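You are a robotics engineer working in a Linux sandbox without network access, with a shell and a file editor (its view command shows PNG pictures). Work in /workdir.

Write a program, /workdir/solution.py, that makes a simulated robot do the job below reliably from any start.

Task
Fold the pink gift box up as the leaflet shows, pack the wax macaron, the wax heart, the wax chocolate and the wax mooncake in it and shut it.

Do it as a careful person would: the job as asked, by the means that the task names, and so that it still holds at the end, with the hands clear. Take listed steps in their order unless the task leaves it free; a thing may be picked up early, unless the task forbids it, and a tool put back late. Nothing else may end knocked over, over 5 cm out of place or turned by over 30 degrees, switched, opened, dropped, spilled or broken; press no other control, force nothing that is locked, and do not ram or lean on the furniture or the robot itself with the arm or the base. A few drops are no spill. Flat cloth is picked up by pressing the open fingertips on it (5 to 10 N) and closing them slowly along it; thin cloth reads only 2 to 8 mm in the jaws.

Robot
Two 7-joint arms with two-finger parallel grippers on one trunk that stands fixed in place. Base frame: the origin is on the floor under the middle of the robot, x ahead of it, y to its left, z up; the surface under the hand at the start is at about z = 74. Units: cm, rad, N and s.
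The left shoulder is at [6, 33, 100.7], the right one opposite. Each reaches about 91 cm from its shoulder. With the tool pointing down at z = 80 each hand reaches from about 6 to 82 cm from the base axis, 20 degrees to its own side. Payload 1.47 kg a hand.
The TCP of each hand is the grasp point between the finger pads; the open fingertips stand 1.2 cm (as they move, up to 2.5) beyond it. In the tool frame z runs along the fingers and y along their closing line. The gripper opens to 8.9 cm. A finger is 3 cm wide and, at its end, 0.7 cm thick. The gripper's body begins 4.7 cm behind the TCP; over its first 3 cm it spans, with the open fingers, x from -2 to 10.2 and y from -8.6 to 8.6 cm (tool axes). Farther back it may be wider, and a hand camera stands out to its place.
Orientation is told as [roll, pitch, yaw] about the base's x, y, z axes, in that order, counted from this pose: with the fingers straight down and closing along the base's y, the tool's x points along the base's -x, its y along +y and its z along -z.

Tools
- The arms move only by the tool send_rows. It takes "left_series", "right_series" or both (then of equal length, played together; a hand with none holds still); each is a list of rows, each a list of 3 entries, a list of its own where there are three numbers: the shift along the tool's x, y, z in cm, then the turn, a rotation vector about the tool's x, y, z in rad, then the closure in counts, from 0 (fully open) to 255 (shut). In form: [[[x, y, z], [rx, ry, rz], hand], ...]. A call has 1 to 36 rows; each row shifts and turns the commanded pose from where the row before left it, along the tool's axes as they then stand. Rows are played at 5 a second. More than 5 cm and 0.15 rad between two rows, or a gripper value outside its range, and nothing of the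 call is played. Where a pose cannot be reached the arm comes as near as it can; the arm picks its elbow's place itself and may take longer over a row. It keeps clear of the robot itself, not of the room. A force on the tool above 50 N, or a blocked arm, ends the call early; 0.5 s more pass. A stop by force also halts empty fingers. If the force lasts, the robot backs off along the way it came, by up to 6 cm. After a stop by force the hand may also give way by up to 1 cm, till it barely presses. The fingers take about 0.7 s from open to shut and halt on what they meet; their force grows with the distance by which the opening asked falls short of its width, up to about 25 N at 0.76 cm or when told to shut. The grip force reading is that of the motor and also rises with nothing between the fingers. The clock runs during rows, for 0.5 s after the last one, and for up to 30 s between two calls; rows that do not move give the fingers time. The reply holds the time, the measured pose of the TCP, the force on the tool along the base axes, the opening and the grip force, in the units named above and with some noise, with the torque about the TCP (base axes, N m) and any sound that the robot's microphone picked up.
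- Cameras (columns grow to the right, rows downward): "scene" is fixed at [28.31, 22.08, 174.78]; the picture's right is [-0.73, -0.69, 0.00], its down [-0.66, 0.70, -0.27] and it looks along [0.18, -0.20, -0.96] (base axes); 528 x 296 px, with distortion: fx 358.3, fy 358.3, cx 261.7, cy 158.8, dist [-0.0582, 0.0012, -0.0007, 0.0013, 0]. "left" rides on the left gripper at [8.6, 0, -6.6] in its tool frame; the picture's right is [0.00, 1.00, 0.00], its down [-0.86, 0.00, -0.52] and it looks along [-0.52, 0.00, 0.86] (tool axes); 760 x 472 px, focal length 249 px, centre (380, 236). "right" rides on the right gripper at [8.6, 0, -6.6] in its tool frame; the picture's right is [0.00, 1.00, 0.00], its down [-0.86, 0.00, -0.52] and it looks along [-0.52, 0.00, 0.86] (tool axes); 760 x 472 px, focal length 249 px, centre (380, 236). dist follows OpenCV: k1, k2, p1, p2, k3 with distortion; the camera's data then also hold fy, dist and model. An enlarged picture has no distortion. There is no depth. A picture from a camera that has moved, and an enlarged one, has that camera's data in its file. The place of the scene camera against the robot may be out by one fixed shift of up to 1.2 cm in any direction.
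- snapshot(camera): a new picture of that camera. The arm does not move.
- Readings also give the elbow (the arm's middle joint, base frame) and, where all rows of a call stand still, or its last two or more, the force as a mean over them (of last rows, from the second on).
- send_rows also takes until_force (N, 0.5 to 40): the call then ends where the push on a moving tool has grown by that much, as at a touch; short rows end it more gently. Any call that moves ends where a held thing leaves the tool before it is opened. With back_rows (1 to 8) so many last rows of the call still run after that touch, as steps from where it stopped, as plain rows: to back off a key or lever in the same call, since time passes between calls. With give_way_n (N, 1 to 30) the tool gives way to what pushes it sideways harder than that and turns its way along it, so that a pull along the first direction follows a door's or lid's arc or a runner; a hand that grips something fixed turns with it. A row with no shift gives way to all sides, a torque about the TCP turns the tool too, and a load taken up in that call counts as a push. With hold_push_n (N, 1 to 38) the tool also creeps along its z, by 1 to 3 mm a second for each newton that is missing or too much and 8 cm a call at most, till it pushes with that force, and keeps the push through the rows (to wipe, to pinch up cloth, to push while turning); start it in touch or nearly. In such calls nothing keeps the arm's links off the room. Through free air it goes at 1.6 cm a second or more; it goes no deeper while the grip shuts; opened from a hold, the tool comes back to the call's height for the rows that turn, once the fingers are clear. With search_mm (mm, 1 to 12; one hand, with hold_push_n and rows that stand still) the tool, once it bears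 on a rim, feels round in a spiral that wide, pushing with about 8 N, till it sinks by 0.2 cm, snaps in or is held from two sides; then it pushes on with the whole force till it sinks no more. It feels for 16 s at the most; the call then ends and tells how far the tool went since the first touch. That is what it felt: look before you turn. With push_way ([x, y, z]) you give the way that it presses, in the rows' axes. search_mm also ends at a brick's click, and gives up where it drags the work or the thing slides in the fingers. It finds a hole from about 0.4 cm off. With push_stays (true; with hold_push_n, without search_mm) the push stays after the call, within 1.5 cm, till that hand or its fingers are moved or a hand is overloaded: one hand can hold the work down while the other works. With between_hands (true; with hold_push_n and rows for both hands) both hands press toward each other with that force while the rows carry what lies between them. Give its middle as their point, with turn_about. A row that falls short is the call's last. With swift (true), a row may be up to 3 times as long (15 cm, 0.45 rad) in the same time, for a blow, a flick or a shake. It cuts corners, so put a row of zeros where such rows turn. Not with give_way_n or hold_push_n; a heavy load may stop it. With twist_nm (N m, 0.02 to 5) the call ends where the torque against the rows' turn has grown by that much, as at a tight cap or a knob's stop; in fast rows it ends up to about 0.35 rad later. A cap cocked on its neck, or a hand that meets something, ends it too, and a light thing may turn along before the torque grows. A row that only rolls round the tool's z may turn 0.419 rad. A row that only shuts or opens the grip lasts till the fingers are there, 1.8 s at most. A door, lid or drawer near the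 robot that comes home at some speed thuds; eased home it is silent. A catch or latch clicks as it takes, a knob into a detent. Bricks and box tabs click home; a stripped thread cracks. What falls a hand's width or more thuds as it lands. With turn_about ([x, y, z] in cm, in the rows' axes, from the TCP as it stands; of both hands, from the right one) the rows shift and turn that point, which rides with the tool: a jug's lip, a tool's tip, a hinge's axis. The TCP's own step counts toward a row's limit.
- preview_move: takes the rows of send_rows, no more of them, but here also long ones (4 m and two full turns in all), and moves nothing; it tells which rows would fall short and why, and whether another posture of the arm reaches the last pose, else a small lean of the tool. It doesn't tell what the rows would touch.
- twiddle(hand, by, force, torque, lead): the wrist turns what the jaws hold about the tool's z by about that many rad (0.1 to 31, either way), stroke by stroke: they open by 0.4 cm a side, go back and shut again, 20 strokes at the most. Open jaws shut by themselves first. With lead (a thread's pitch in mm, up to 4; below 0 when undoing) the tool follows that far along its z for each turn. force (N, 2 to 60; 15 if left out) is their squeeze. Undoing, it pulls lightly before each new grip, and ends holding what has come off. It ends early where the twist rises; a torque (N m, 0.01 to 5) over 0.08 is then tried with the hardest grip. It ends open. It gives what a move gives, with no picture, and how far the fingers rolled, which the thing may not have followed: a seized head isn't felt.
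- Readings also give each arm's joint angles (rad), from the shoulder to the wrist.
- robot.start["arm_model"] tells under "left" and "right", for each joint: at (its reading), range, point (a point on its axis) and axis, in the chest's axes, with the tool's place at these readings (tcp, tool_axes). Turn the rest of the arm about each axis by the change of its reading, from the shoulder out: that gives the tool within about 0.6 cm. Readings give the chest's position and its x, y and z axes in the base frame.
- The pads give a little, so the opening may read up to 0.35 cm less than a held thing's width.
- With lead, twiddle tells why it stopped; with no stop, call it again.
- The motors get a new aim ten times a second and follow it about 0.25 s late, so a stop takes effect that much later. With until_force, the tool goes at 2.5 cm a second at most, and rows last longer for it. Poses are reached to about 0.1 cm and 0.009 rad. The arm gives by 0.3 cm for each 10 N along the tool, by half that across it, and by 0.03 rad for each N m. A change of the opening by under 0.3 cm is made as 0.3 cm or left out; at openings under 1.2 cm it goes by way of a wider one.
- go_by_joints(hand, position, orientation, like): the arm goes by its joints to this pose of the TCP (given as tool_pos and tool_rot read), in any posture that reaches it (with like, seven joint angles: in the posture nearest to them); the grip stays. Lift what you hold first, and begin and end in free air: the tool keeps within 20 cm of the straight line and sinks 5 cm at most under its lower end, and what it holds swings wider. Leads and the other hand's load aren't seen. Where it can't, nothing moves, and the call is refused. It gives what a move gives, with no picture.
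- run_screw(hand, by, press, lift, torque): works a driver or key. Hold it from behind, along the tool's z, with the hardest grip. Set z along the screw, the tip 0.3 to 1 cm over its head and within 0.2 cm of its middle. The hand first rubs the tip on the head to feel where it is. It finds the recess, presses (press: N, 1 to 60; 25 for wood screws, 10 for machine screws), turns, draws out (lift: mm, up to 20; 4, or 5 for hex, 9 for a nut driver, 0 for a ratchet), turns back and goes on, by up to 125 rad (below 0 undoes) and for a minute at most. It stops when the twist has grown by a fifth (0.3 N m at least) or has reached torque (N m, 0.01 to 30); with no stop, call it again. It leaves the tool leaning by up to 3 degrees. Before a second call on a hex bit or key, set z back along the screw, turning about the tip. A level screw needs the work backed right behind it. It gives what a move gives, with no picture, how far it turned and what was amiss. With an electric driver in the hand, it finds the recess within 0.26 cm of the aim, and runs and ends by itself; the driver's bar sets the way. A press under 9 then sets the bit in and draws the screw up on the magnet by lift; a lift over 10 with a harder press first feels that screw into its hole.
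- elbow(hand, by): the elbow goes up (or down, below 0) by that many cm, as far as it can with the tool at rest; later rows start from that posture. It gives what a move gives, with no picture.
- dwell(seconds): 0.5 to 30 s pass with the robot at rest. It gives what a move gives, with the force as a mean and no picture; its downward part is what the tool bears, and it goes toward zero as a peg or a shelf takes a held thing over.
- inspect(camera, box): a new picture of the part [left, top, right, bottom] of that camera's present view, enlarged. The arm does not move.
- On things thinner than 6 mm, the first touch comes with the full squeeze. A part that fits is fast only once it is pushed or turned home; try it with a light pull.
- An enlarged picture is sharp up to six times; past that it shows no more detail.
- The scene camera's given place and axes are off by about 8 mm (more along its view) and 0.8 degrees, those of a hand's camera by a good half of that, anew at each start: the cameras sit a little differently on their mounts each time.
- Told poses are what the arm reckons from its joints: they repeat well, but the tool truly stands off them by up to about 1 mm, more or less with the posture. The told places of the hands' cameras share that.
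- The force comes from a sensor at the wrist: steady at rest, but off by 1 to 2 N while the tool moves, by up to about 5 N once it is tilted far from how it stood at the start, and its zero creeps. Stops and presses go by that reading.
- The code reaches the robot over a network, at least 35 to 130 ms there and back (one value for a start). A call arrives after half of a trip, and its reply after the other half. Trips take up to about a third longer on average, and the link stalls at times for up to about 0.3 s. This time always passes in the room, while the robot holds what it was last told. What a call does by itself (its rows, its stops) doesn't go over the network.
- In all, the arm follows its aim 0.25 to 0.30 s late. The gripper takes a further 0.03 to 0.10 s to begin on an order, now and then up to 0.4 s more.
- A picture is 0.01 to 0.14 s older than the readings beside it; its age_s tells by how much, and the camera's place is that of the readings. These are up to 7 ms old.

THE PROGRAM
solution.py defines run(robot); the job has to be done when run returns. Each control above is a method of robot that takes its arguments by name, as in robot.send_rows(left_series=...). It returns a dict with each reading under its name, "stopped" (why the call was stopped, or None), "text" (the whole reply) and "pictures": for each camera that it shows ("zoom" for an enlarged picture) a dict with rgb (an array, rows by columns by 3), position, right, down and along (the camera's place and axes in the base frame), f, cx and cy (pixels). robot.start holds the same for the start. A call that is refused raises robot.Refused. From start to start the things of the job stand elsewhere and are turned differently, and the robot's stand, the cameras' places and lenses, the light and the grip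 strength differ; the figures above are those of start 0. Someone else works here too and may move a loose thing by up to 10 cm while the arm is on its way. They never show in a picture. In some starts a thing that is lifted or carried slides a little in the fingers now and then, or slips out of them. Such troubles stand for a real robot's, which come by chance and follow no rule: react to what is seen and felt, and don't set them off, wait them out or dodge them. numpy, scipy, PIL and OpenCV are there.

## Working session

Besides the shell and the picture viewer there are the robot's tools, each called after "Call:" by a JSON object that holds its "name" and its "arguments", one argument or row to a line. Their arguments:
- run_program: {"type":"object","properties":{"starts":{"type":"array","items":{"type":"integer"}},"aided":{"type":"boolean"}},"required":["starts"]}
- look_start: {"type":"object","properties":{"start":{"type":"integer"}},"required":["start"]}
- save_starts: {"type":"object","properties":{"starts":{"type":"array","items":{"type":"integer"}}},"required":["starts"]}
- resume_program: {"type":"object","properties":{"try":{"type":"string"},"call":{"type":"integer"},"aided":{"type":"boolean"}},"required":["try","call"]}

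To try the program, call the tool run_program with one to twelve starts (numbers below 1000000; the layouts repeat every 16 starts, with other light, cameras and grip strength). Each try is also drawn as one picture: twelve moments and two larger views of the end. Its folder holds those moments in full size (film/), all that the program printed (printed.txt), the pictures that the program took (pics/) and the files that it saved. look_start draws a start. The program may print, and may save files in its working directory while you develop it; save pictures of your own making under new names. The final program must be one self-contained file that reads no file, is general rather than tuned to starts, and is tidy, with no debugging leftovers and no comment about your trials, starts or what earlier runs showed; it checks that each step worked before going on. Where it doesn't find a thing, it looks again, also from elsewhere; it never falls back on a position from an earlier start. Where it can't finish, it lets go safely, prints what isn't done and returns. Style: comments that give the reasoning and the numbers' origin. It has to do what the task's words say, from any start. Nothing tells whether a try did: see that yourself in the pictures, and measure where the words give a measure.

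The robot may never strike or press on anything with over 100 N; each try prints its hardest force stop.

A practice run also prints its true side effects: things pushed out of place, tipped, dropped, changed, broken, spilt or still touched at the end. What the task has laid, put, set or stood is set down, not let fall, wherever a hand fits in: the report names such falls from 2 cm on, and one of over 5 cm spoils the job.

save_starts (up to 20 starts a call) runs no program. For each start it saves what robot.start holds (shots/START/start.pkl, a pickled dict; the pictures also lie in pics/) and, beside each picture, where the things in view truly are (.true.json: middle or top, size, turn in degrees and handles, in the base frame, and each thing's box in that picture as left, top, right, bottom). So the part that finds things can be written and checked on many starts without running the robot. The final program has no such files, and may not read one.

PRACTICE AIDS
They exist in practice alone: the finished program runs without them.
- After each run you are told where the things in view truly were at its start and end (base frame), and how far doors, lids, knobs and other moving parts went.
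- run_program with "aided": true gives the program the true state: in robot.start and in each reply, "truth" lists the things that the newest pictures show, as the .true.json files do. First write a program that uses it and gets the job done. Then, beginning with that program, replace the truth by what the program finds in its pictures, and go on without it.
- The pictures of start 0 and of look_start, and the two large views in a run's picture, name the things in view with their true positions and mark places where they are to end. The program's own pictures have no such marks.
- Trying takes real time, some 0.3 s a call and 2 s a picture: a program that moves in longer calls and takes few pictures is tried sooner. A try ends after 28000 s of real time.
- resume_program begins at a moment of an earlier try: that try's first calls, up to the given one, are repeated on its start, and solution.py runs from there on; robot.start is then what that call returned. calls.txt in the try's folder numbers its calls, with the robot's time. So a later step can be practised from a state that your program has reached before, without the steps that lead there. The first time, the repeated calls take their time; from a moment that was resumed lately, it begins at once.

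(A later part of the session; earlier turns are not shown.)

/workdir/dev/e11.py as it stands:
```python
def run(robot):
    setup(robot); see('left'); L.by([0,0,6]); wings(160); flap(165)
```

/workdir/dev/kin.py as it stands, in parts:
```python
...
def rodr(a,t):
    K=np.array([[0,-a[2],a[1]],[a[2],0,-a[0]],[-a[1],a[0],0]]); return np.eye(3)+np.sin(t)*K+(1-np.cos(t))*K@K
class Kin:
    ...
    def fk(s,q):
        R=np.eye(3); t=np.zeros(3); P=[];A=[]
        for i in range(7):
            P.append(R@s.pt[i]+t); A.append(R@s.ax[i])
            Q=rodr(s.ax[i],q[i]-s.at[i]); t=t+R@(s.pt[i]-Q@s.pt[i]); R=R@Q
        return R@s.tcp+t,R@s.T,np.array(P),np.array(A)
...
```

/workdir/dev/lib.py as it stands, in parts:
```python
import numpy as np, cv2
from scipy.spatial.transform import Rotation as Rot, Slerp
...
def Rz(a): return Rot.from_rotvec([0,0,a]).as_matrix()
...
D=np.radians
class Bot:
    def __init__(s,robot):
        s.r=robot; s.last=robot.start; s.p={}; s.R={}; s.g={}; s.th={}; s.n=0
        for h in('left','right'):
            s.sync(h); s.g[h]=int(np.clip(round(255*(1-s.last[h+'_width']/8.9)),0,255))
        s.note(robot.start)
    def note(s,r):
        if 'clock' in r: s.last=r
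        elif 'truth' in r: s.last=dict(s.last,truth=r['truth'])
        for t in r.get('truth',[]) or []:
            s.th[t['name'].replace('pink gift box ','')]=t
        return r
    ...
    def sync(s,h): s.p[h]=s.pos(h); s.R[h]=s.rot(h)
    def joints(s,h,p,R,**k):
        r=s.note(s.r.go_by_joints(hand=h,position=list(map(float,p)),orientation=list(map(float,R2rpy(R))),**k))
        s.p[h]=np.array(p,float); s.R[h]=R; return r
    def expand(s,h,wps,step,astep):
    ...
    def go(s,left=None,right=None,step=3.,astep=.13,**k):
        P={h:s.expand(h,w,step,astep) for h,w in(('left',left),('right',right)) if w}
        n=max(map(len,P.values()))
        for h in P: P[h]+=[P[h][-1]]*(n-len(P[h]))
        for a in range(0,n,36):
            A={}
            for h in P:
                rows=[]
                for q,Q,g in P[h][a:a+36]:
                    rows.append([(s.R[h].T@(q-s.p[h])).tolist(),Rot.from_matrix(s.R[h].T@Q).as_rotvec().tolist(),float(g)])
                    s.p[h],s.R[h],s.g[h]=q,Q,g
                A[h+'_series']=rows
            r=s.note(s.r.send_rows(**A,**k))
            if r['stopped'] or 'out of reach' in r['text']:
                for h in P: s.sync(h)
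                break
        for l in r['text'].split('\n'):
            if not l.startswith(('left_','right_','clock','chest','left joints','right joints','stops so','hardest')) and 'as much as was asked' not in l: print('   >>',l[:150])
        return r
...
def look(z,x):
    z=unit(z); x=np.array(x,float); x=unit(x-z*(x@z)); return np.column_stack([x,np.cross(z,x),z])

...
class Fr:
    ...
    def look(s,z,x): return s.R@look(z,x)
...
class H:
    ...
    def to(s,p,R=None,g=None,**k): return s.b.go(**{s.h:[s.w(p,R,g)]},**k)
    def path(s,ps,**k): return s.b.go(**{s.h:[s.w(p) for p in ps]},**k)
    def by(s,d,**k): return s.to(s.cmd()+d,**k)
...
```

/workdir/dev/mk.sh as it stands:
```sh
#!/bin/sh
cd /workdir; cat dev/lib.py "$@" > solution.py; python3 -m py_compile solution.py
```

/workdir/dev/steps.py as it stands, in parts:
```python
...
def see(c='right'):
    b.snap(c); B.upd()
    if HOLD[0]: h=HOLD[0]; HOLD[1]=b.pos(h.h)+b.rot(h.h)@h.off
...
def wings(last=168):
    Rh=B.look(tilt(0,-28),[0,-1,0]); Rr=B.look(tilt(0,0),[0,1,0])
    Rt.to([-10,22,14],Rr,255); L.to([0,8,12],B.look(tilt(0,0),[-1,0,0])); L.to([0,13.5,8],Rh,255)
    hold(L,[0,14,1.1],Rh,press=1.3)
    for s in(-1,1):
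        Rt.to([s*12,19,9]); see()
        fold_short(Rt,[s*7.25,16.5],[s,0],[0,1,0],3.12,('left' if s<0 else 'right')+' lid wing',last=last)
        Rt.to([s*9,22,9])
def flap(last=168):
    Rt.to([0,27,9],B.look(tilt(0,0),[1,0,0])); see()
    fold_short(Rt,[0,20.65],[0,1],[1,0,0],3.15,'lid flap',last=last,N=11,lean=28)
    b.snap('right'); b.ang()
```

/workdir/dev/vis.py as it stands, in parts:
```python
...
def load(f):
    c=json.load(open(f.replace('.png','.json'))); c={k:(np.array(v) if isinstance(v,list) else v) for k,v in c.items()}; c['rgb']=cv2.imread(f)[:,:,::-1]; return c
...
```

Call:
{"name": "resume_program", "arguments": {
  "try": "034_start2",
  "call": 218,
  "aided": true
}}

```text
start 2: the program ran to its end; ended at 462 s after 107 calls; force stops 0; side effects: none; picture: runs/035_start2/film.png
truly, at the start (base frame, cm): pink gift box middle [48.9, -6.1, 74.1], turned 177.0 degrees; wax macaron middle [53.3, 21.7, 75.0], turned -23.0 degrees; pink gift box inside top [48.9, -6.3, 74.3], turned 177.0 degrees; wax heart middle [69.8, 13.6, 74.9], turned -86.0 degrees; wax chocolate middle [51.3, -37.0, 74.8], turned 177.0 degrees; wax mooncake middle [69.6, -29.9, 74.9], turned -21.0 degrees; core pin middle [47.0, 30.5, 77.3], turned -90.0 degrees; pink gift box inner wall middle [49.5, 6.3, 74.1], turned to 0.0 degrees (shut 90.0, open 0.0); pink gift box right lid wing middle [39.5, -21.1, 74.1], turned to 0.0 degrees (shut 90.0, open 0.0); pink gift box wall top middle [49.4, 4.1, 74.1], turned to -0.0 degrees (shut 90.0, open 0.0); pink gift box right front ear middle [39.7, 2.4, 74.1], turned to -0.0 degrees (shut 90.0, open 0.0); pink gift box lid middle [48.1, -21.3, 74.1], turned to -0.0 degrees (shut 90.0,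 open 0.0); pink gift box front wall middle [49.3, 1.8, 74.1], turned to -0.0 degrees (shut 90.0, open 0.0); core pin middle [47.0, 34.5, 77.3], turned -90.0 degrees; pink gift box lid flap middle [47.7, -28.2, 74.1], turned to 0.0 degrees (shut 90.0, open 0.0); pink gift box right back ear middle [38.9, -13.4, 74.1], turned to 0.0 degrees (shut 90.0, open 0.0)
truly, at the end (base frame, cm): pink gift box middle [53.1, -0.5, 74.2], turned 179.0 degrees; wax macaron middle [53.3, 21.7, 75.0], turned -23.0 degrees; pink gift box inside top [53.1, -0.7, 74.3], turned 179.0 degrees; wax heart middle [69.8, 13.6, 74.9], turned -86.0 degrees; wax chocolate middle [51.3, -37.0, 74.8], turned 177.0 degrees; wax mooncake middle [69.6, -29.9, 74.9], turned -21.0 degrees; pink gift box lid middle [52.8, -15.8, 74.1], turned to 0.0 degrees (shut 90.0, open 0.0); pink gift box lid flap middle [52.7, -22.7, 74.2], turned to 0.5 degrees (shut 90.0, open 0.0); pink gift box right lid wing middle [44.2, -15.9, 74.2], turned to 0.1 degrees (shut 90.0, open 0.0); pink gift box back wall middle [52.9, -8.4, 74.2], turned to -0.0 degrees (shut 90.0, open 0.0); pink gift box left lid wing middle [61.4, -16.1, 74.2], turned to 0.1 degrees (shut 90.0, open 0.0); pink gift box right back ear middle [47.5, -6.4, 76.1], turned to 78.9 degrees (shut 90.0, open 0.0); pink gift box left back ear middle [58.5, -6.6, 76.1], turned to 80.4 degrees (shut 90.0, open 0.0); pink gift box right side middle [45.4, -0.4, 76.1], turned to 88.8 degrees (shut 90.0, open 0.0); pink gift box left side middle [60.8, -0.7, 76.1], turned to 88.8 degrees (shut 90.0, open 0.0); pink gift box inner wall middle [53.2, 4.7, 76.2], turned to 91.8 degrees (shut 90.0, open 0.0)
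truly, parts that move: pink gift box inner wall turns from 90 (shut) to 0 (open) degrees: 0 at the start, 0 to 104.4 on the way, 91.8 at the end; pink gift box right lid wing turns from 90 (shut) to 0 (open) degrees: 0 at the start, 0 to 0.1 on the way, 0.1 at the end; pink gift box wall top turns from 90 (shut) to 0 (open) degrees: -0 at the start, -0 to 88.2 on the way, 87.4 at the end; pink gift box right front ear turns from 90 (shut) to 0 (open) degrees: -0 at the start, -0 to 90.2 on the way, 89.5 at the end; pink gift box lid turns from 90 (shut) to 0 (open) degrees: -0 at the start, -0 to 0.1 on the way, 0 at the end; pink gift box front wall turns from 90 (shut) to 0 (open) degrees: -0 at the start, -0 to 90.8 on the way, 89.2 at the end; pink gift box lid flap turns from 90 (shut) to 0 (open) degrees: 0 at the start, -0.1 to 0.5 on the way, 0.5 at the end; pink gift box right back ear turns from 90 (shut) to 0 (open) degrees: 0 at the start, 0 to 79.1 on the way, 78.9 at the end
79.0 0
   >> right hand out of reach, approached as far as the arm can: row 1 (row 1: the arm would meet the other arm; short by 2.0 cm and 0.0 rad)
pad r tip [10.97 16.55  2.37] F [-0.1  0.2 -0.1] [0.1] [52.6, -4.3, 74.2] 179.0 0
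   >> right hand out of reach, approached as far as the arm can: row 1 (row 1: the arm would meet the other arm; short by 0.7 cm and 0.0 rad)
free r tip [10.97 16.55  2.37] F [-0.   0.1  0.2] [0.1] [52.6, -4.3, 74.2] 179.0 0
   >> right hand out of reach, approached as far as the arm can: row 1 (row 1: the arm would meet the other arm; short by 0.3 cm and 0.0 rad)
   >> right hand out of reach, approached as far as the arm can: row 1 (row 1: the arm would meet the other arm; short by 1.5 cm and 0.0 rad)
over r tip [10.81 16.45  2.79] F [ 0.2  0.1 -0.1] [0.1] [52.6, -4.3, 74.2] 179.0 0
held r tip [10.8  16.45  2.79] F [ 0.2  0.1 -0.1] [0.1] [52.6, -4.3, 74.2] 179.0 0
   >> right hand out of reach, approached as far as the arm can: row 1 (row 1: the arm would meet the other arm; short by 2.7 cm and 0.0 rad)
rest r tip [10.8  16.45  2.79] F [0.1 0.1 0.1] [0.1] [52.6, -4.3, 74.2] 179.0 0
poke 52 n16 6.0 r tip [ 0.28 20.84  0.26] F [-3.9 17.4 -5.2] [-0.1] [53.0, -0.5, 74.2] 179.0 0
free r tip [-0.3  23.33  0.35] F [0.4 0.2 0. ] [0.5] [53.1, -0.5, 74.2] 179.0 0
drag r tip [-0.29 22.56  0.26] F [0.2 0.4 0. ] [0.5] [53.1, -0.5, 74.2] 179.0 0
pad r tip [ 0.07 19.87  2.18] F [ 0.6  0.2 -0.3] [0.5] [53.0, -0.5, 74.2] 179.0 0
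free r tip [ 0.05 23.72  4.12] F [0.6 0.4 0. ] [0.5] [53.0, -0.5, 74.2] 179.0 0
   >> the right forearm leant on something, up to 66 N
   >> stopped in row 2 (right hand): the arm was blocked (forearm on something outside); the commanded pose is now the measured one
   >> the right forearm leant on something, up to 47 N
   >> stopped in row 2 (right hand): the arm was blocked (forearm on something outside); the commanded pose is now the measured one
   >> the right forearm leant on something, up to 44 N
over r tip [-0.08 18.59  0.85] F [0.3 0.2 0.1] [0.5] [53.1, -0.5, 74.2] 179.0 0
held r tip [-0.07 18.6   0.87] F [0.5 0.2 0.1] [0.5] [53.1, -0.5, 74.2] 179.0 0
   >> the right forearm leant on something, up to 44 N
   >> stopped in row 10 (right hand): the arm was blocked (forearm on something outside); the commanded pose is now the measured one
rest r tip [ 0.26 22.08  3.68] F [ 0.3 -0.1  0.1] [0.5] [53.1, -0.5, 74.2] 179.0 0
 box [53.1, -0.5, 74.2] 179.0 0 {'rbe': 78.9, 'lbe': 80.4, 'rs': 88.8, 'ls': 88.8, 'iw': 91.8}
```

```bash
cd /workdir; head -n 22 runs/035_start2/printed.txt | cut -c1-170; grep -n "poke\|hold" runs/035_start2/printed.txt
```

```text
   >> right hand out of reach, approached as far as the arm can: row 8 (row 8: joint 1, 6 at its end (1 is at the shoulder); short by 0.7 cm and 0.017 rad)
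hold l tip [-0.17 14.13  1.03] F [-1.2  1.6 13.9] [] [52.7, -4.4, 74.2] -180.0 0
   >> right hand out of reach, approached as far as the arm can: row 1 (row 1: joint 1, 6 at its end (1 is at the shoulder); short by 1.1 cm and 0.0 rad)
   >> right hand out of reach, approached as far as the arm can: row 2 (row 2: joint 1, 6 at its end (1 is at the shoulder); short by 1.9 cm and 0.017 rad)
   >> stopped in row 1 (right hand): the held thing left the tool; the commanded pose is now the measured one
slipped
poke 1 n3 1.1 r tip [-10.33  16.82   0.3 ] F [-0.8 -0.   1.5] [0.9] [52.6, -4.3, 74.2] 179.0 0
   >> right hand out of reach, approached as far as the arm can: row 3 (row 3: joint 1 at its end (1 is at the shoulder); short by 0.3 cm and 0.052 rad)
free r tip [-10.89  16.43   0.35] F [ 0.2 -0.4  0.2] [0.9] [52.6, -4.3, 74.2] 179.0 0
drag r tip [-9.41 16.35  0.31] F [0.2 0.2 0.1] [-0.0] [52.6, -4.3, 74.2] 179.0 0
pad r tip [-6.52 16.46  2.2 ] F [ 0.3 -0.1  0.1] [-0.0] [52.6, -4.3, 74.2] 179.0 0
free r tip [-10.35  16.39   4.12] F [0.2 0.  0.1] [-0.0] [52.6, -4.3, 74.2] 179.0 0
   >> right hand out of reach, approached as far as the arm can: row 1 (row 1: joint 1, 6 at its end (1 is at the shoulder); short by 2.0 cm and 0.017 rad)
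   >> right hand out of reach, approached as far as the arm can: row 1 (row 1: joint 1, 6 at its end (1 is at the shoulder); short by 1.5 cm and 0.0 rad)
   >> right hand out of reach, approached as far as the arm can: row 1 (row 1: joint 1, 6 at its end (1 is at the shoulder); short by 1.9 cm and 0.0 rad)
over r tip [-9.15 16.54  3.17] F [0.1 0.  0.1] [0.0] [52.6, -4.3, 74.2] 179.0 0
held r tip [-9.16 16.55  3.19] F [0.1 0.2 0.2] [0.0] [52.6, -4.3, 74.2] 179.0 0
   >> right hand out of reach, approached as far as the arm can: row 9 (row 9: joint 1, 6 at its end (1 is at the shoulder); short by 0.4 cm and 0.0 rad)
rest r tip [-9.26 16.59  3.15] F [0.  0.  0.1] [0.0] [52.6, -4.3, 74.2] 179.0 0
   >> right hand out of reach, approached as far as the arm can: row 2 (row 2: the arm would meet the other arm; short by 0.5 cm and 0.0 rad)
   >> right hand out of reach, approached as far as the arm can: row 1 (row 1: the arm would meet the other arm; short by 0.4 cm and 0.0 rad)
   >> right hand out of reach, approached as far as the arm can: row 1 (row 1: the arm would meet the other arm; short by 0.4 cm and 0.0 rad)
2:hold l tip [-0.17 14.13  1.03] F [-1.2  1.6 13.9] [] [52.7, -4.4, 74.2] -180.0 0
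7:poke 1 n3 1.1 r tip [-10.33  16.82   0.3 ] F [-0.8 -0.   1.5] [0.9] [52.6, -4.3, 74.2] 179.0 0
51:poke 32 n29 -0.2 r tip [10.97 16.55  2.37] F [0.1 0.2 0. ] [0.1] [52.6, -4.3, 74.2] 179.0 0
65:poke 52 n16 6.0 r tip [ 0.28 20.84  0.26] F [-3.9 17.4 -5.2] [-0.1] [53.0, -0.5, 74.2] 179.0 0
```

View /workdir/runs/035_start2/film.png

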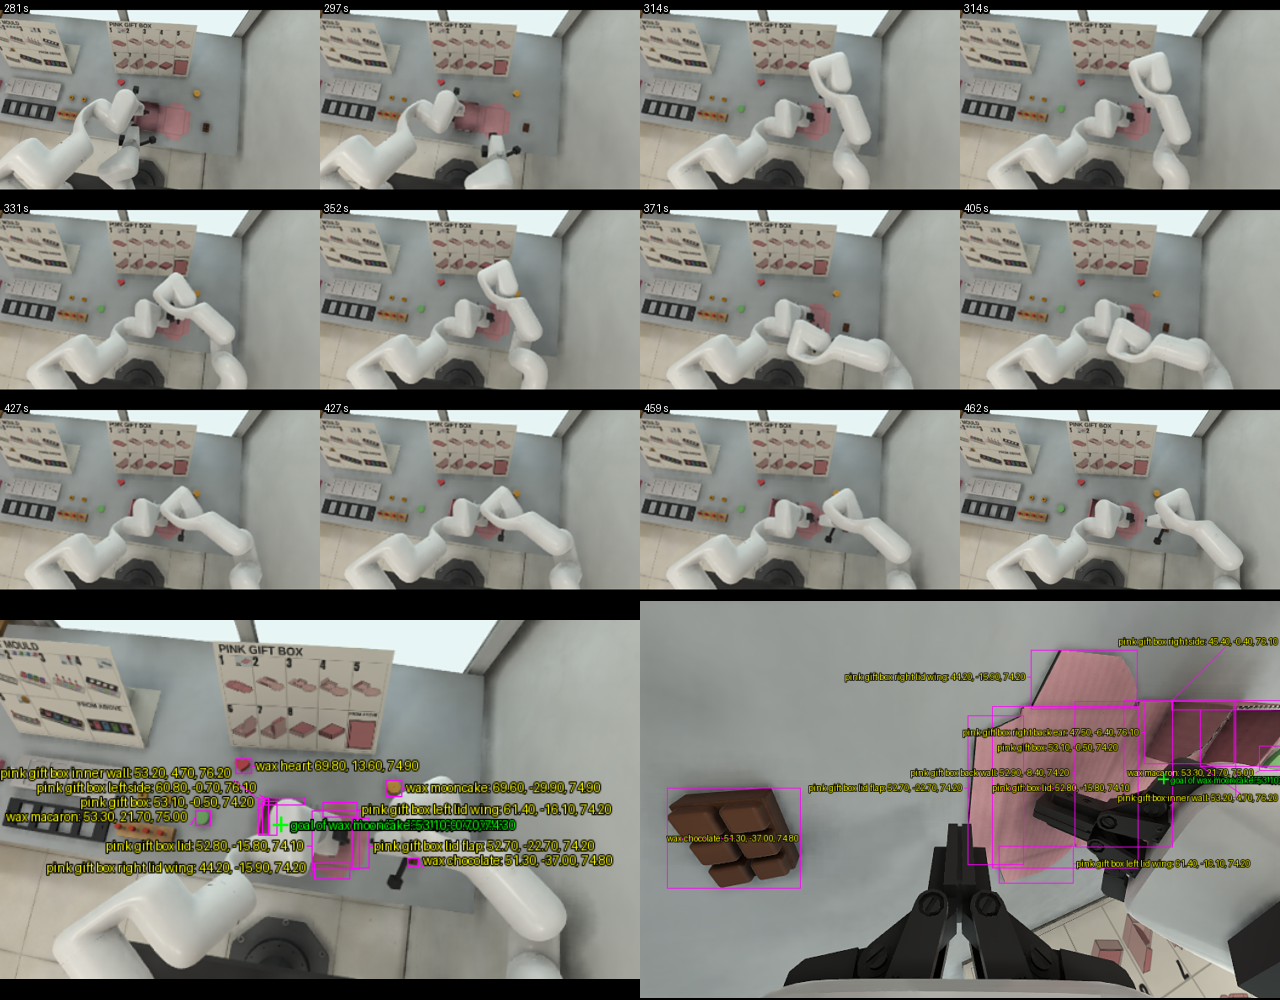

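```bash
cd /workdir; cat dev/kin.py; python3 - <<'E'
import pickle,numpy as np
np.set_printoptions(precision=3,suppress=True,linewidth=200)
s=pickle.load(open('shots/2/start.pkl','rb'))
for h in('left','right'):
    m=s['arm_model'][h]; print(h,{k:v for k,v in m.items() if k!='joints'})
    for j in m['joints']: print('  ',j)
print(s.keys())
for i in range(16):
    s=pickle.load(open('shots/%d/start.pkl'%i,'rb')); print(i,s['chest position'],s['left_joint angles'],s['right_joint angles'],s['left_tool_pos'],s['right_tool_pos'])
E
```

```text
import numpy as np, pickle
from scipy.spatial.transform import Rotation as Rot
def rodr(a,t):
    K=np.array([[0,-a[2],a[1]],[a[2],0,-a[0]],[-a[1],a[0],0]]); return np.eye(3)+np.sin(t)*K+(1-np.cos(t))*K@K
class Kin:
    def __init__(s,start,h):
        m=start['arm_model'][h]; s.at=np.array(m['at']); s.rg=np.array(m['range']); s.o=np.array(start['chest position'])
        s.pt=np.array(m['point'])+s.o; s.ax=np.array(m['axis']); s.ax/=np.linalg.norm(s.ax,axis=1)[:,None]; s.tcp=np.array(m['tcp'])+s.o; s.T=np.array(m['tool_axes']).T
    def fk(s,q):
        R=np.eye(3); t=np.zeros(3); P=[];A=[]
        for i in range(7):
            P.append(R@s.pt[i]+t); A.append(R@s.ax[i])
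            Q=rodr(s.ax[i],q[i]-s.at[i]); t=t+R@(s.pt[i]-Q@s.pt[i]); R=R@Q
        return R@s.tcp+t,R@s.T,np.array(P),np.array(A)
    def ik(s,p,R,q,it=60):
        q=np.array(q,float)
        for _ in range(it):
            x,X,P,A=s.fk(q); e=np.r_[(p-x)/30,Rot.from_matrix(R@X.T).as_rotvec()]
            if np.linalg.norm(e)<1e-3: break
            J=np.vstack([np.cross(A,x-P).T/30,A.T])
            dq=J.T@np.linalg.solve(J@J.T+1e-3*np.eye(6),e); dq*=min(1,.3/np.abs(dq).max())
            q=np.clip(q+dq,s.rg[:,0],s.rg[:,1])
        return q,np.linalg.norm(e)
left {'at': [0.6908, -0.1974, -0.22253, 2.11499, -0.04485, 1.21911, -2.65116], 'range': [[-3.05433, 3.05433], [-2.02458, 2.05949], [-3.05433, 3.05433], [-0.05236, 3.15905], [-3.05433, 3.05433], [-1.65806, 3.10669], [-3.05433, 3.05433]], 'point': [[6.0, 33.0, 0.0], [6.0, 33.0, 0.0], [1.57, 36.66, 28.73], [6.18, 34.35, 29.74], [37.1, 18.33, 25.22], [37.1, 18.33, 25.22], [43.81, 14.76, 15.52]], 'axis': [[0.0, 0.0, -1.0], [0.6372, 0.7707, 0.0], [0.1511, -0.1249, -0.9806], [0.4547, 0.8896, -0.0433], [-0.8292, 0.4406, 0.344], [0.4688, 0.8833, -0.0012], [0.0001, 0.0012, 1.0]], 'slides': [False, False, False, False, False, False, False], 'tcp': [43.81, 14.74, 0.55], 'tool_axes': [[-1.0, -0.0025, 0.0001], [-0.0025, 1.0, -0.0012], [-0.0001, -0.0012, -1.0]]}Traceback (most recent call last):
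  File "<stdin>", line 6, in <module>
KeyError: 'joints'
```

View /workdir/view/maps.png

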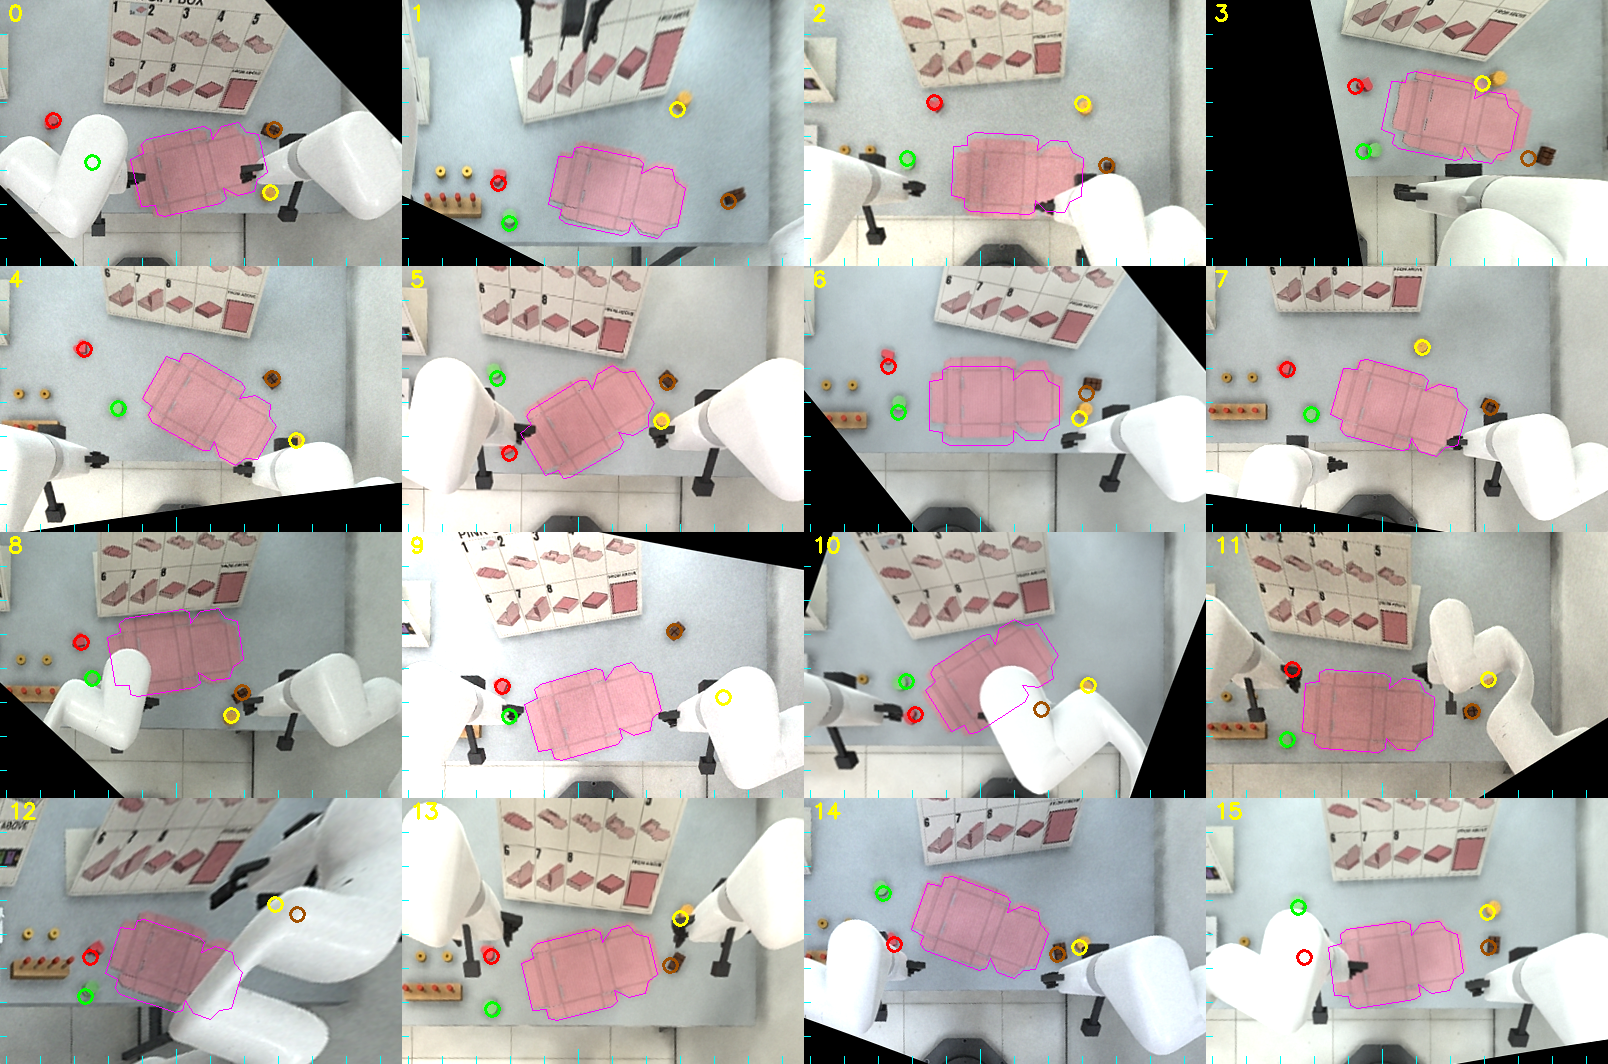

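```bash
cd /workdir; python3 - <<'E'
import pickle,numpy as np,sys
sys.path.insert(0,'dev')
from kin import *
np.set_printoptions(precision=2,suppress=True,linewidth=200)
s=pickle.load(open('shots/2/start.pkl','rb'))
for h in('left','right'):
    K=Kin(s,h); p,R,P,A=K.fk(np.zeros(7)); print(h,p,'\n',R,'\n',np.c_[P,A],K.rg.T)
for i in range(16):
    s=pickle.load(open('shots/%d/start.pkl'%i,'rb')); print(i,np.array(s['left_joint angles']),np.array(s['right_joint angles']),np.array(s['left_tool_pos']),np.array(s['right_tool_pos']),np.array(s['right_elbow']))
E
```

```text
left [ -4.09  33.   188.93] 
 [[-1. -0.  0.]
 [ 0. -1.  0.]
 [ 0.  0.  1.]] 
 [[  5.99  32.99 100.7    0.     0.    -1.  ]
 [  5.99  32.99 100.7    0.     1.     0.  ]
 [  5.99  32.99 130.    -0.     0.    -1.  ]
 [ 11.24  32.99 130.     0.     1.    -0.  ]
 [  3.5   32.99 164.26   0.    -0.    -1.  ]
 [  3.5   32.99 164.26   0.     1.    -0.  ]
 [ -4.1   33.   173.96  -0.    -0.    -1.  ]] [[-3.05 -2.02 -3.05 -0.05 -3.05 -1.66 -3.05]
 [ 3.05  2.06  3.05  3.16  3.05  3.11  3.05]]
right [ -4.11 -33.   188.94] 
 [[-1. -0.  0.]
 [ 0. -1.  0.]
 [ 0.  0.  1.]] 
 [[  5.99 -33.01 100.7    0.     0.     1.  ]
 [  5.99 -33.01 100.7    0.     1.     0.  ]
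 [  5.99 -33.01 130.     0.    -0.     1.  ]
 [ 11.24 -33.01 130.     0.     1.     0.  ]
 [  3.49 -33.01 164.26   0.     0.     1.  ]
 [  3.49 -33.01 164.26   0.     1.     0.  ]
 [ -4.11 -33.01 173.96   0.     0.     1.  ]] [[-3.05 -2.02 -3.05 -0.05 -3.05 -1.66 -3.05]
 [ 3.05  2.06  3.05  3.16  3.05  3.11  3.05]]
0 [ 1.34 -0.61 -0.78  2.15 -0.41  1.47 -2.43] [ 1.46 -0.34 -0.91  2.16 -0.28  1.21 -2.47] [ 40.73  21.97 105.66] [ 43.67 -15.26  99.51] [  9.38 -40.   129.4 ]
1 [ 0.7  -0.2  -0.23  2.02 -0.04  1.32 -2.65] [-1.37 -0.16  1.17  2.01  0.16  1.2   2.88] [ 43.93  14.49 104.77] [ 51.29 -39.33  99.87] [ 10.2  -29.3  129.89]
2 [ 0.69 -0.2  -0.22  2.12 -0.04  1.22 -2.65] [ 0.94 -0.5  -0.53  2.24 -0.25  1.34 -2.62] [ 43.81  14.76 101.23] [ 40.15 -23.   103.49] [  2.21 -42.62 128.59]
3 [ 0.5   0.03  0.1   1.98 -0.    1.13 -2.55] [ 1.77 -0.65 -1.53  1.87 -0.67  1.35 -2.72] [45.84  6.16 97.58] [ 55.29 -36.31  98.11] [ 14.6  -49.12 124.22]
4 [ 0.68 -0.29 -0.25  2.01 -0.07  1.41 -2.69] [ 0.76 -0.4  -0.36  2.17 -0.14  1.36 -2.69] [ 42.64  18.01 107.75] [ 41.06 -21.32 105.12] [  2.18 -39.09 129.61]
5 [ 0.69 -0.28 -0.26  2.1  -0.07  1.31 -2.68] [ 1.43 -0.5  -0.82  2.03 -0.36  1.48 -2.43] [ 42.86  17.45 104.37] [ 42.14 -19.01 107.61] [  8.21 -44.51 128.09]
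6 [-0.51  0.13 -0.24  1.73  0.03  1.28  2.38] [ 1.04 -0.28 -0.56  2.13 -0.15  1.25 -2.59] [ 44.35  67.59 102.18] [ 43.24 -16.37 101.92] [  6.39 -37.82 130.1 ]
7 [ 1.02 -0.3  -0.54  2.11 -0.16  1.3  -2.59] [ 1.35 -0.24 -0.98  2.15 -0.22  1.13 -2.66] [ 43.01  17.04 103.58] [ 47.3  -20.06  97.64] [  9.38 -38.01 129.9 ]
8 [ 0.7  -0.35 -0.29  2.1  -0.1   1.38 -2.7 ] [ 1.09 -0.28 -0.6   2.15 -0.16  1.23 -2.58] [ 41.72  19.96 106.29] [ 43.32 -16.16 101.08] [  6.79 -37.79 130.11]
9 [ 0.69 -0.23 -0.24  2.17 -0.06  1.2  -2.67] [ 0.9  -0.5  -0.59  2.2  -0.27  1.37 -2.71] [ 43.33  16.29 100.45] [ 41.68 -26.85 104.42] [  2.09 -42.7  128.58]
10 [ 0.7  -0.18 -0.22  2.05 -0.04  1.27 -2.64] [ 1.44 -0.44 -0.86  2.1  -0.34  1.36 -2.44] [ 44.1   14.06 102.88] [ 42.9  -17.41 103.84] [  8.59 -42.91 128.6 ]
11 [ 1.04 -0.35 -0.55  2.   -0.18  1.44 -2.59] [ 1.26 -0.27 -0.88  2.13 -0.23  1.19 -2.65] [ 42.52  18.32 108.12] [ 46.63 -20.47  99.53] [  8.39 -38.68 129.79]
12 [ 1.11 -0.43 -0.61  2.06 -0.24  1.45 -2.57] [ 1.46 -0.3  -0.92  2.16 -0.26  1.18 -2.48] [ 41.62  20.27 107.71] [ 43.93 -14.6   98.68] [  9.51 -39.   129.7 ]
13 [ 0.96 -0.3  -0.58  2.1  -0.17  1.3  -2.7 ] [ 1.09 -0.29 -0.78  2.17 -0.22  1.19 -2.73] [ 44.86  21.17 103.64] [ 46.4  -23.84  99.44] [  6.99 -39.1  129.79]
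14 [ 1.05 -0.27 -0.75  2.19 -0.2   1.16 -2.73] [ 1.09 -0.26 -0.59  2.14 -0.15  1.22 -2.58] [46.29 23.23 98.75] [ 43.53 -15.76 101.07] [  6.99 -37.4  130.1 ]
15 [ 0.71 -0.14 -0.21  2.05 -0.03  1.23 -2.63] [ 1.11 -0.51 -0.64  2.19 -0.3   1.38 -2.54] [ 44.65  12.41 101.45] [ 40.7  -21.93 104.54] [  4.1  -43.91 128.32]
```

```bash
cd /workdir; python3 - <<'E'
s=open('dev/lib.py').read()
s=s.replace("class Bot:\n",'''def rodr(a,t):
    K=np.array([[0,-a[2],a[1]],[a[2],0,-a[0]],[-a[1],a[0],0]]); return np.eye(3)+np.sin(t)*K+(1-np.cos(t))*K@K
class Kin:
    def __init__(s,start,h):
        sg=1 if h=='right' else -1; y=-33*sg; s.sg=sg
        s.pt=np.array([[6,y,100.7],[6,y,100.7],[6,y,130],[11.25,y,130],[3.5,y,164.26],[3.5,y,164.26],[-4.1,y,173.96]])
        s.ax=np.array([[0,0,sg],[0,1,0]]*3+[[0,0,sg]],float); s.tcp=np.array([-4.1,y,188.93]); s.T=np.diag([-1.,-1,1])
        s.rg=np.array([[-3.05,3.05],[-2.02,2.05],[-3.05,3.05],[-.05,3.15],[-3.05,3.05],[-1.65,3.1],[-3.05,3.05]])
    def fk(s,q):
        R=np.eye(3); t=np.zeros(3); P=[];A=[]
        for i in range(7):
            P.append(R@s.pt[i]+t); A.append(R@s.ax[i])
            Q=rodr(s.ax[i],q[i]); t=t+R@(s.pt[i]-Q@s.pt[i]); R=R@Q
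        return R@s.tcp+t,R@s.T,np.array(P),np.array(A)
    def ik(s,p,R,q3=0.):
        q=np.array([s.sg*np.arctan2(p[1]-s.pt[0,1],p[0]-6),.3,q3,1.9,0,.95,0]); free=[0,1,3,4,5,6]
        X=s.fk(q)[1]; q[6]=np.arctan2(R[:,0]@X[:,1],R[:,0]@X[:,0])*s.sg
        for _ in range(80):
            x,X,P,A=s.fk(q); e=np.r_[(p-x)/30,Rot.from_matrix(R@X.T).as_rotvec()]
            if np.linalg.norm(e)<1e-3: break
            J=np.vstack([np.cross(A,x-P).T/30,A.T])[:,free]
            dq=J.T@np.linalg.solve(J@J.T+1e-3*np.eye(6),e); q[free]+=dq*min(1,.2/np.abs(dq).max())
        q[6]=(q[6]+np.pi)%(2*np.pi)-np.pi
        return q
class Bot:
''')
s=s.replace("s.th={}; s.n=0\n","s.th={}; s.n=0; s.K={h:Kin(robot.start,h) for h in('left','right')}; s.lf=open('log.jsonl','w')\n")
s=s.replace("        if 'clock' in r: s.last=r\n","        s.lf.write(json.dumps({k:v for k,v in r.items() if k not in('pictures','arm_model')},default=str)+'\\n'); s.lf.flush()\n        if 'clock' in r: s.last=r\n")
s=s.replace("import numpy as np, cv2","import numpy as np, cv2, json")
s=s.replace("    def joints(s,h,p,R,**k):\n","    def joints(s,h,p,R,**k):\n        k.setdefault('like',np.clip(s.K[h].ik(np.array(p,float),R),-3.05,3.05).tolist())\n")
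s=s.replace("""            if r['stopped'] or 'out of reach' in r['text']:
                for h in P: s.sync(h)
""","""            if r['stopped'] or 'out of reach' in r['text']:
                for h in P: s.sync(h)
                if 'out of reach' in r['text'] or 'blocked' in r['text'] or 'passed its limit' in r['text']: print(r['text']); raise SystemError('stop')
""")
open('dev/lib.py','w').write(s)
E
cat > /tmp/t.py <<'E'
exec(open('/workdir/dev/lib.py').read())
import pickle
st=pickle.load(open('/workdir/shots/2/start.pkl','rb'))
K={h:Kin(st,h) for h in('left','right')}
for h in K: print(K[h].fk(st[h+'_joint angles'])[0],st[h+'_tool_pos'])
def tilt(du,dv): return [np.tan(D(-du)),np.tan(D(-dv)),-1]
BR=Rz(np.pi)
poses=[('left','hold base',(0,-1,1),(0,-33),(0,-1,0)),('right','side near',(12,1,0),(15,0),(0,1,0)),('right','side far',(-12,1,0),(-15,0),(0,1,0)),
('right','hold',(0,2.5,1),(0,36),(0,1,0)),('left','ear near',(10,-9,1),(0,0),(0,-1,0)),('left','ear far',(-10,-9,1),(0,0),(0,-1,0)),('left','front',(0,-15,0),(0,-15),(-1,0,0)),('left','roll',(0,-4,7),(0,-48),(-1,0,0)),
('right','ridge',(5.5,-5.4,4.5),(15,35),(0,1,0)),('left','hold lid',(0,14,1),(0,-28),(0,-1,0)),('right','wing near',(11,16.5,0),(15,0),(0,1,0)),('right','wing far',(-11,16.5,0),(-15,0),(0,1,0)),
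('right','flap',(0,24,0),(0,15),(1,0,0)),('right','flap -x',(0,24,0),(0,15),(-1,0,0)),('right','flap over',(0,19,1),(0,28),(-1,0,0))]
for h,n,p,t,x in poses:
    print('%-5s %-10s'%(h,n),end='')
    for xc,yc in((42,0),(62,0)):
        R=BR@look(tilt(*t),x); P=np.array([xc,yc,74])+BR@p-R[:,2]*2.43; q=K[h].ik(P,R); f=K[h].fk(q); print(q,'err %.1f'%np.linalg.norm(f[0]-P),'elb y %.0f'%f[2][3][1],end=' | ')
    print()
E
python3 /tmp/t.py
```

```text
[ 43.83  14.7  101.24] [43.81, 14.76, 101.23]
[ 40.2  -23.02 103.54] [40.15, -23.0, 103.49]
left  hold base [0.61 0.31 0.   2.36 1.34 0.48 0.96] err 0.0 elb y 25 | [0.37 0.73 0.   1.67 0.88 0.72 1.27] err 0.0 elb y 24 | 
right side near [ 0.95  0.15  0.    2.59 -0.73  0.32 -3.08] err 0.0 elb y -25 | [ 0.65  0.46  0.    2.14 -0.46  0.36  2.63] err 0.0 elb y -22 | 
right side far  [0.53 0.8  0.   1.45 0.15 1.13 2.03] err 0.0 elb y -20 | [0.4  1.43 0.   0.3  0.1  1.58 1.97] err 7.5 elb y -21 | 
right hold      [0.55 0.29 0.   2.39 1.41 0.53 0.84] err 0.0 elb y -26 | [0.33 0.72 0.   1.69 0.96 0.75 1.17] err 0.0 elb y -25 | 
left  ear near  [0.75 0.03 0.   2.67 0.   0.44 2.32] err 0.0 elb y 29 | [0.48 0.45 0.   2.05 0.   0.65 2.05] err 0.0 elb y 25 | 
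left  ear far   [0.48 0.45 0.   2.05 0.   0.65 2.05] err 0.0 elb y 25 | [ 0.35  1.08  0.    0.93 -0.    1.13  1.92] err 0.0 elb y 23 | 
left  front     [ 0.41  0.17  0.    2.55  0.67  0.39 -0.21] err 0.0 elb y 29 | [ 0.23  0.63  0.    1.8   0.41  0.69 -0.08] err 0.0 elb y 28 | 
left  roll      [ 0.39  0.14  0.    2.47  1.43  0.77 -0.83] err 0.0 elb y 29 | [ 0.23  0.63  0.    1.74  1.13  0.93 -0.56] err 0.0 elb y 28 | 
right ridge     [0.95 0.2  0.   2.39 2.06 0.17 0.43] err 0.0 elb y -24 | [0.62 0.53 0.   1.94 1.28 0.36 0.94] err 0.0 elb y -22 | 
left  hold lid  [0.88 0.53 0.   2.03 1.01 0.36 1.53] err 0.0 elb y 18 | [0.6  0.96 0.   1.28 0.63 0.72 1.73] err 0.0 elb y 18 | 
right wing near [ 0.47 -0.11  0.    2.95 -1.04  0.14  3.06] err 0.0 elb y -32 | [ 0.33  0.3   0.    2.42 -0.47  0.18  2.35] err 0.0 elb y -29 | 
right wing far  [0.3  0.58 0.   1.83 0.09 0.99 1.81] err 0.0 elb y -27 | [0.22 1.43 0.   0.3  0.06 1.64 1.79] err 2.9 elb y -27 | 
right flap      [0.17 0.11 0.   2.61 0.63 0.45 2.73] err 0.0 elb y -32 | [0.08 0.6  0.   1.85 0.4  0.72 2.91] err 0.0 elb y -31 | 
right flap -x   [ 0.17  0.11  0.    2.61  0.63  0.45 -0.41] err 0.0 elb y -32 | [ 0.08  0.6   0.    1.85  0.4   0.72 -0.23] err 0.0 elb y -31 | 
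right flap over [ 0.18  0.14  0.    2.57  1.    0.58 -0.71] err 0.0 elb y -31 | [ 0.08  0.62  0.    1.82  0.71  0.8  -0.45] err 0.0 elb y -31 | 
```

```bash
cd /workdir; cat dev/maps.py | head -30; python3 - <<'E'
import json,glob
for i in range(16):
    T={}
    for f in glob.glob('shots/%d/**/*.true.json'%i,recursive=True):
        d=json.load(open(f)); d=d if isinstance(d,list) else d.get('things',d)
        for t in d: T.setdefault(t['name'],t)
    c=lambda n:(T[n].get('centre') or T[n].get('top'))[:2] if n in T else None
    print(i,'box',c('pink gift box'),T['pink gift box']['yaw'],'pin',c('core pin'),[c('wax '+k) for k in('macaron','heart','chocolate','mooncake')],[n for n in T if not n.startswith(('pink','wax','core'))])
E
```

```text
import sys; sys.path.insert(0,'/workdir/dev')
from vis import *
import pickle
def projd(c,P):
    d=P-np.array(c['position']); z=d@np.array(c['along']); x=(d@np.array(c['right']))/z; y=(d@np.array(c['down']))/z
    if c.get('dist') is not None:
        k1,k2,p1,p2,k3=c['dist']; r=x*x+y*y; g=1+k1*r+k2*r*r
        x,y=x*g+2*p1*x*y+p2*(r+2*x*x),y*g+p1*(r+2*y*y)+2*p2*x*y
    q=np.stack([c['cx']+c['f']*x,c['cy']+c['f']*y],-1); q[z<0]=-1; return q.astype(np.float32)
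ims=[]
S=3.4
for n in range(16):
    s=pickle.load(open(f'shots/{n}/start.pkl','rb'))
    Y,X=np.meshgrid(np.arange(52,-66,-1/S),np.arange(100,22,-1/S)); P=np.stack([X,Y,X*0+74],-1)
    c=s['pictures']['scene']; q=projd(c,P); im=cv2.remap(np.ascontiguousarray(c['rgb'][:,:,::-1]),q[...,0],q[...,1],cv2.INTER_CUBIC)
    im=np.clip(im*1.4,0,255).astype(np.uint8)
    th={}
    for f in glob.glob(f'shots/{n}/pics/*.true.json'):
        for t in json.load(open(f))['things']: th[t['name']]=t
    px=lambda p:(int((52-p[1])*S),int((100-p[0])*S))
    t=th['pink gift box']; a=np.radians(t['yaw']); R=np.array([[np.cos(a),-np.sin(a)],[np.sin(a),np.cos(a)]])
    half=[(7.15,-14.5),(7.8,-10.5),(10.5,-10.5),(11.6,-8.5),(11.6,8.5),(10.5,10.3),(7.3,10.3),(10.37,13.8),(10.37,19),(7.2,20.6),(5.6,23.8)]
    pl=half+[(-u,v) for u,v in half[::-1]]
    cv2.polylines(im,[np.array([px(R@p+t['centre'][:2]) for p in pl])],True,(255,0,255),1)
    for k,col in(('macaron',(0,255,0)),('heart',(0,0,255)),('chocolate',(0,80,160)),('mooncake',(0,255,255))):
        cv2.circle(im,px(th['wax '+k]['centre']),int(2.2*S),col,2)
    for x in range(30,100,10): cv2.line(im,px((x,52)),px((x,50)),(255,255,0),1)
    for y in range(-60,60,10): cv2.line(im,px((22,y)),px((24+2*(y==0),y)),(255,255,0),1)
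    cv2.putText(im,str(n),(8,20),0,.7,(0,255,255),2); ims.append(im)
cv2.imwrite('view/maps.png',np.vstack([np.hstack(ims[i:i+4]) for i in range(0,16,4)]))
0 box [49.5, -2.1] -167.0 pin [47.0, 35.5] [[52.2, 24.7], [64.6, 36.2], [62.0, -28.6], [43.3, -27.6]] []
1 box [43.9, -6.8] 168.0 pin [37.0, 30.5] [[34.3, 20.4], [46.1, 23.7], [40.8, -44.0], [67.7, -29.0]] []
2 box [48.9, -6.1] 177.0 pin [47.0, 30.5] [[53.3, 21.7], [69.8, 13.6], [51.3, -37.0], [69.6, -29.9]] []
3 box [65.9, -15.4] 168.0 pin [57.0, 25.5] [[55.5, 5.7], [74.5, 8.1], [53.3, -42.9], [75.4, -29.4]] []
4 box [59.9, -5.9] 150.0 pin [52.0, 35.5] [[58.1, 17.1], [75.4, 27.1], [66.9, -28.0], [48.8, -35.3]] []
5 box [52.0, 1.0] -149.0 pin [47.0, 30.5] [[66.8, 24.0], [44.8, 20.3], [65.7, -26.1], [54.2, -24.4]] []
6 box [58.9, 0.7] -180.0 pin [52.0, 47.5] [[56.9, 24.2], [70.4, 27.2], [62.6, -31.1], [55.1, -28.9]] ['clamp frame', 'aluminium mould carrier']
7 box [59.1, -0.5] 164.0 pin [57.0, 35.5] [[56.3, 20.9], [69.5, 28.0], [58.4, -31.8], [75.9, -11.6]] []
8 box [64.3, 4.9] -171.0 pin [52.0, 35.5] [[56.9, 24.8], [67.6, 28.0], [52.8, -19.4], [46.1, -16.2]] []
9 box [46.4, 0.0] -164.0 pin [42.0, 30.5] [[45.6, 20.5], [54.6, 22.4], [70.8, -28.1], [51.2, -42.5]] ['brass thumb nut']
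10 box [55.3, 0.3] -147.0 pin [47.0, 30.5] [[55.9, 21.9], [46.3, 19.3], [47.9, -17.9], [54.8, -31.8]] []
11 box [47.4, 8.8] 176.0 pin None [[38.9, 27.9], [59.6, 26.6], [47.3, -26.3], [56.7, -31.0]] []
12 box [50.7, 4.9] 162.0 pin [47.0, 35.5] [[41.5, 26.8], [53.2, 25.3], [65.7, -35.4], [68.8, -28.9]] []
13 box [47.9, 1.2] -166.0 pin [42.0, 35.5] [[37.7, 25.3], [53.5, 25.8], [50.7, -27.1], [64.5, -29.8]] []
14 box [63.1, 4.4] 160.0 pin [52.0, 35.5] [[71.9, 28.5], [57.0, 25.4], [53.9, -22.6], [56.1, -28.9]] ['pin block', 'brass thumb nut']
15 box [50.9, 0.7] -172.0 pin [47.0, 30.5] [[67.8, 24.8], [53.1, 23.1], [56.0, -31.1], [66.3, -30.9]] []
```

```bash
cd /workdir
python3 - <<'E'
s=open('dev/steps.py').read()
s=s.replace("Rt.to([-10,22,14],Rr,255); L.to([0,8,12]","Rt.by([-6,0,4]); b.joints('right',B(-5,22,18),Rr); L.to([0,8,12]")
s=s.replace("Rt.to([0,27,9],B.look(tilt(0,0),[1,0,0])); see()","Rt.to([0,27,9],B.look(tilt(0,0),[-1,0,0])); see()").replace("[0,1],[1,0,0],3.15","[0,1],[-1,0,0],3.15").replace("N=11,lean=28","N=11,lean=22")
open('dev/steps.py','w').write(s)
E
dev/mk.sh dev/steps.py dev/e11.py
```

```text
(no output)
```

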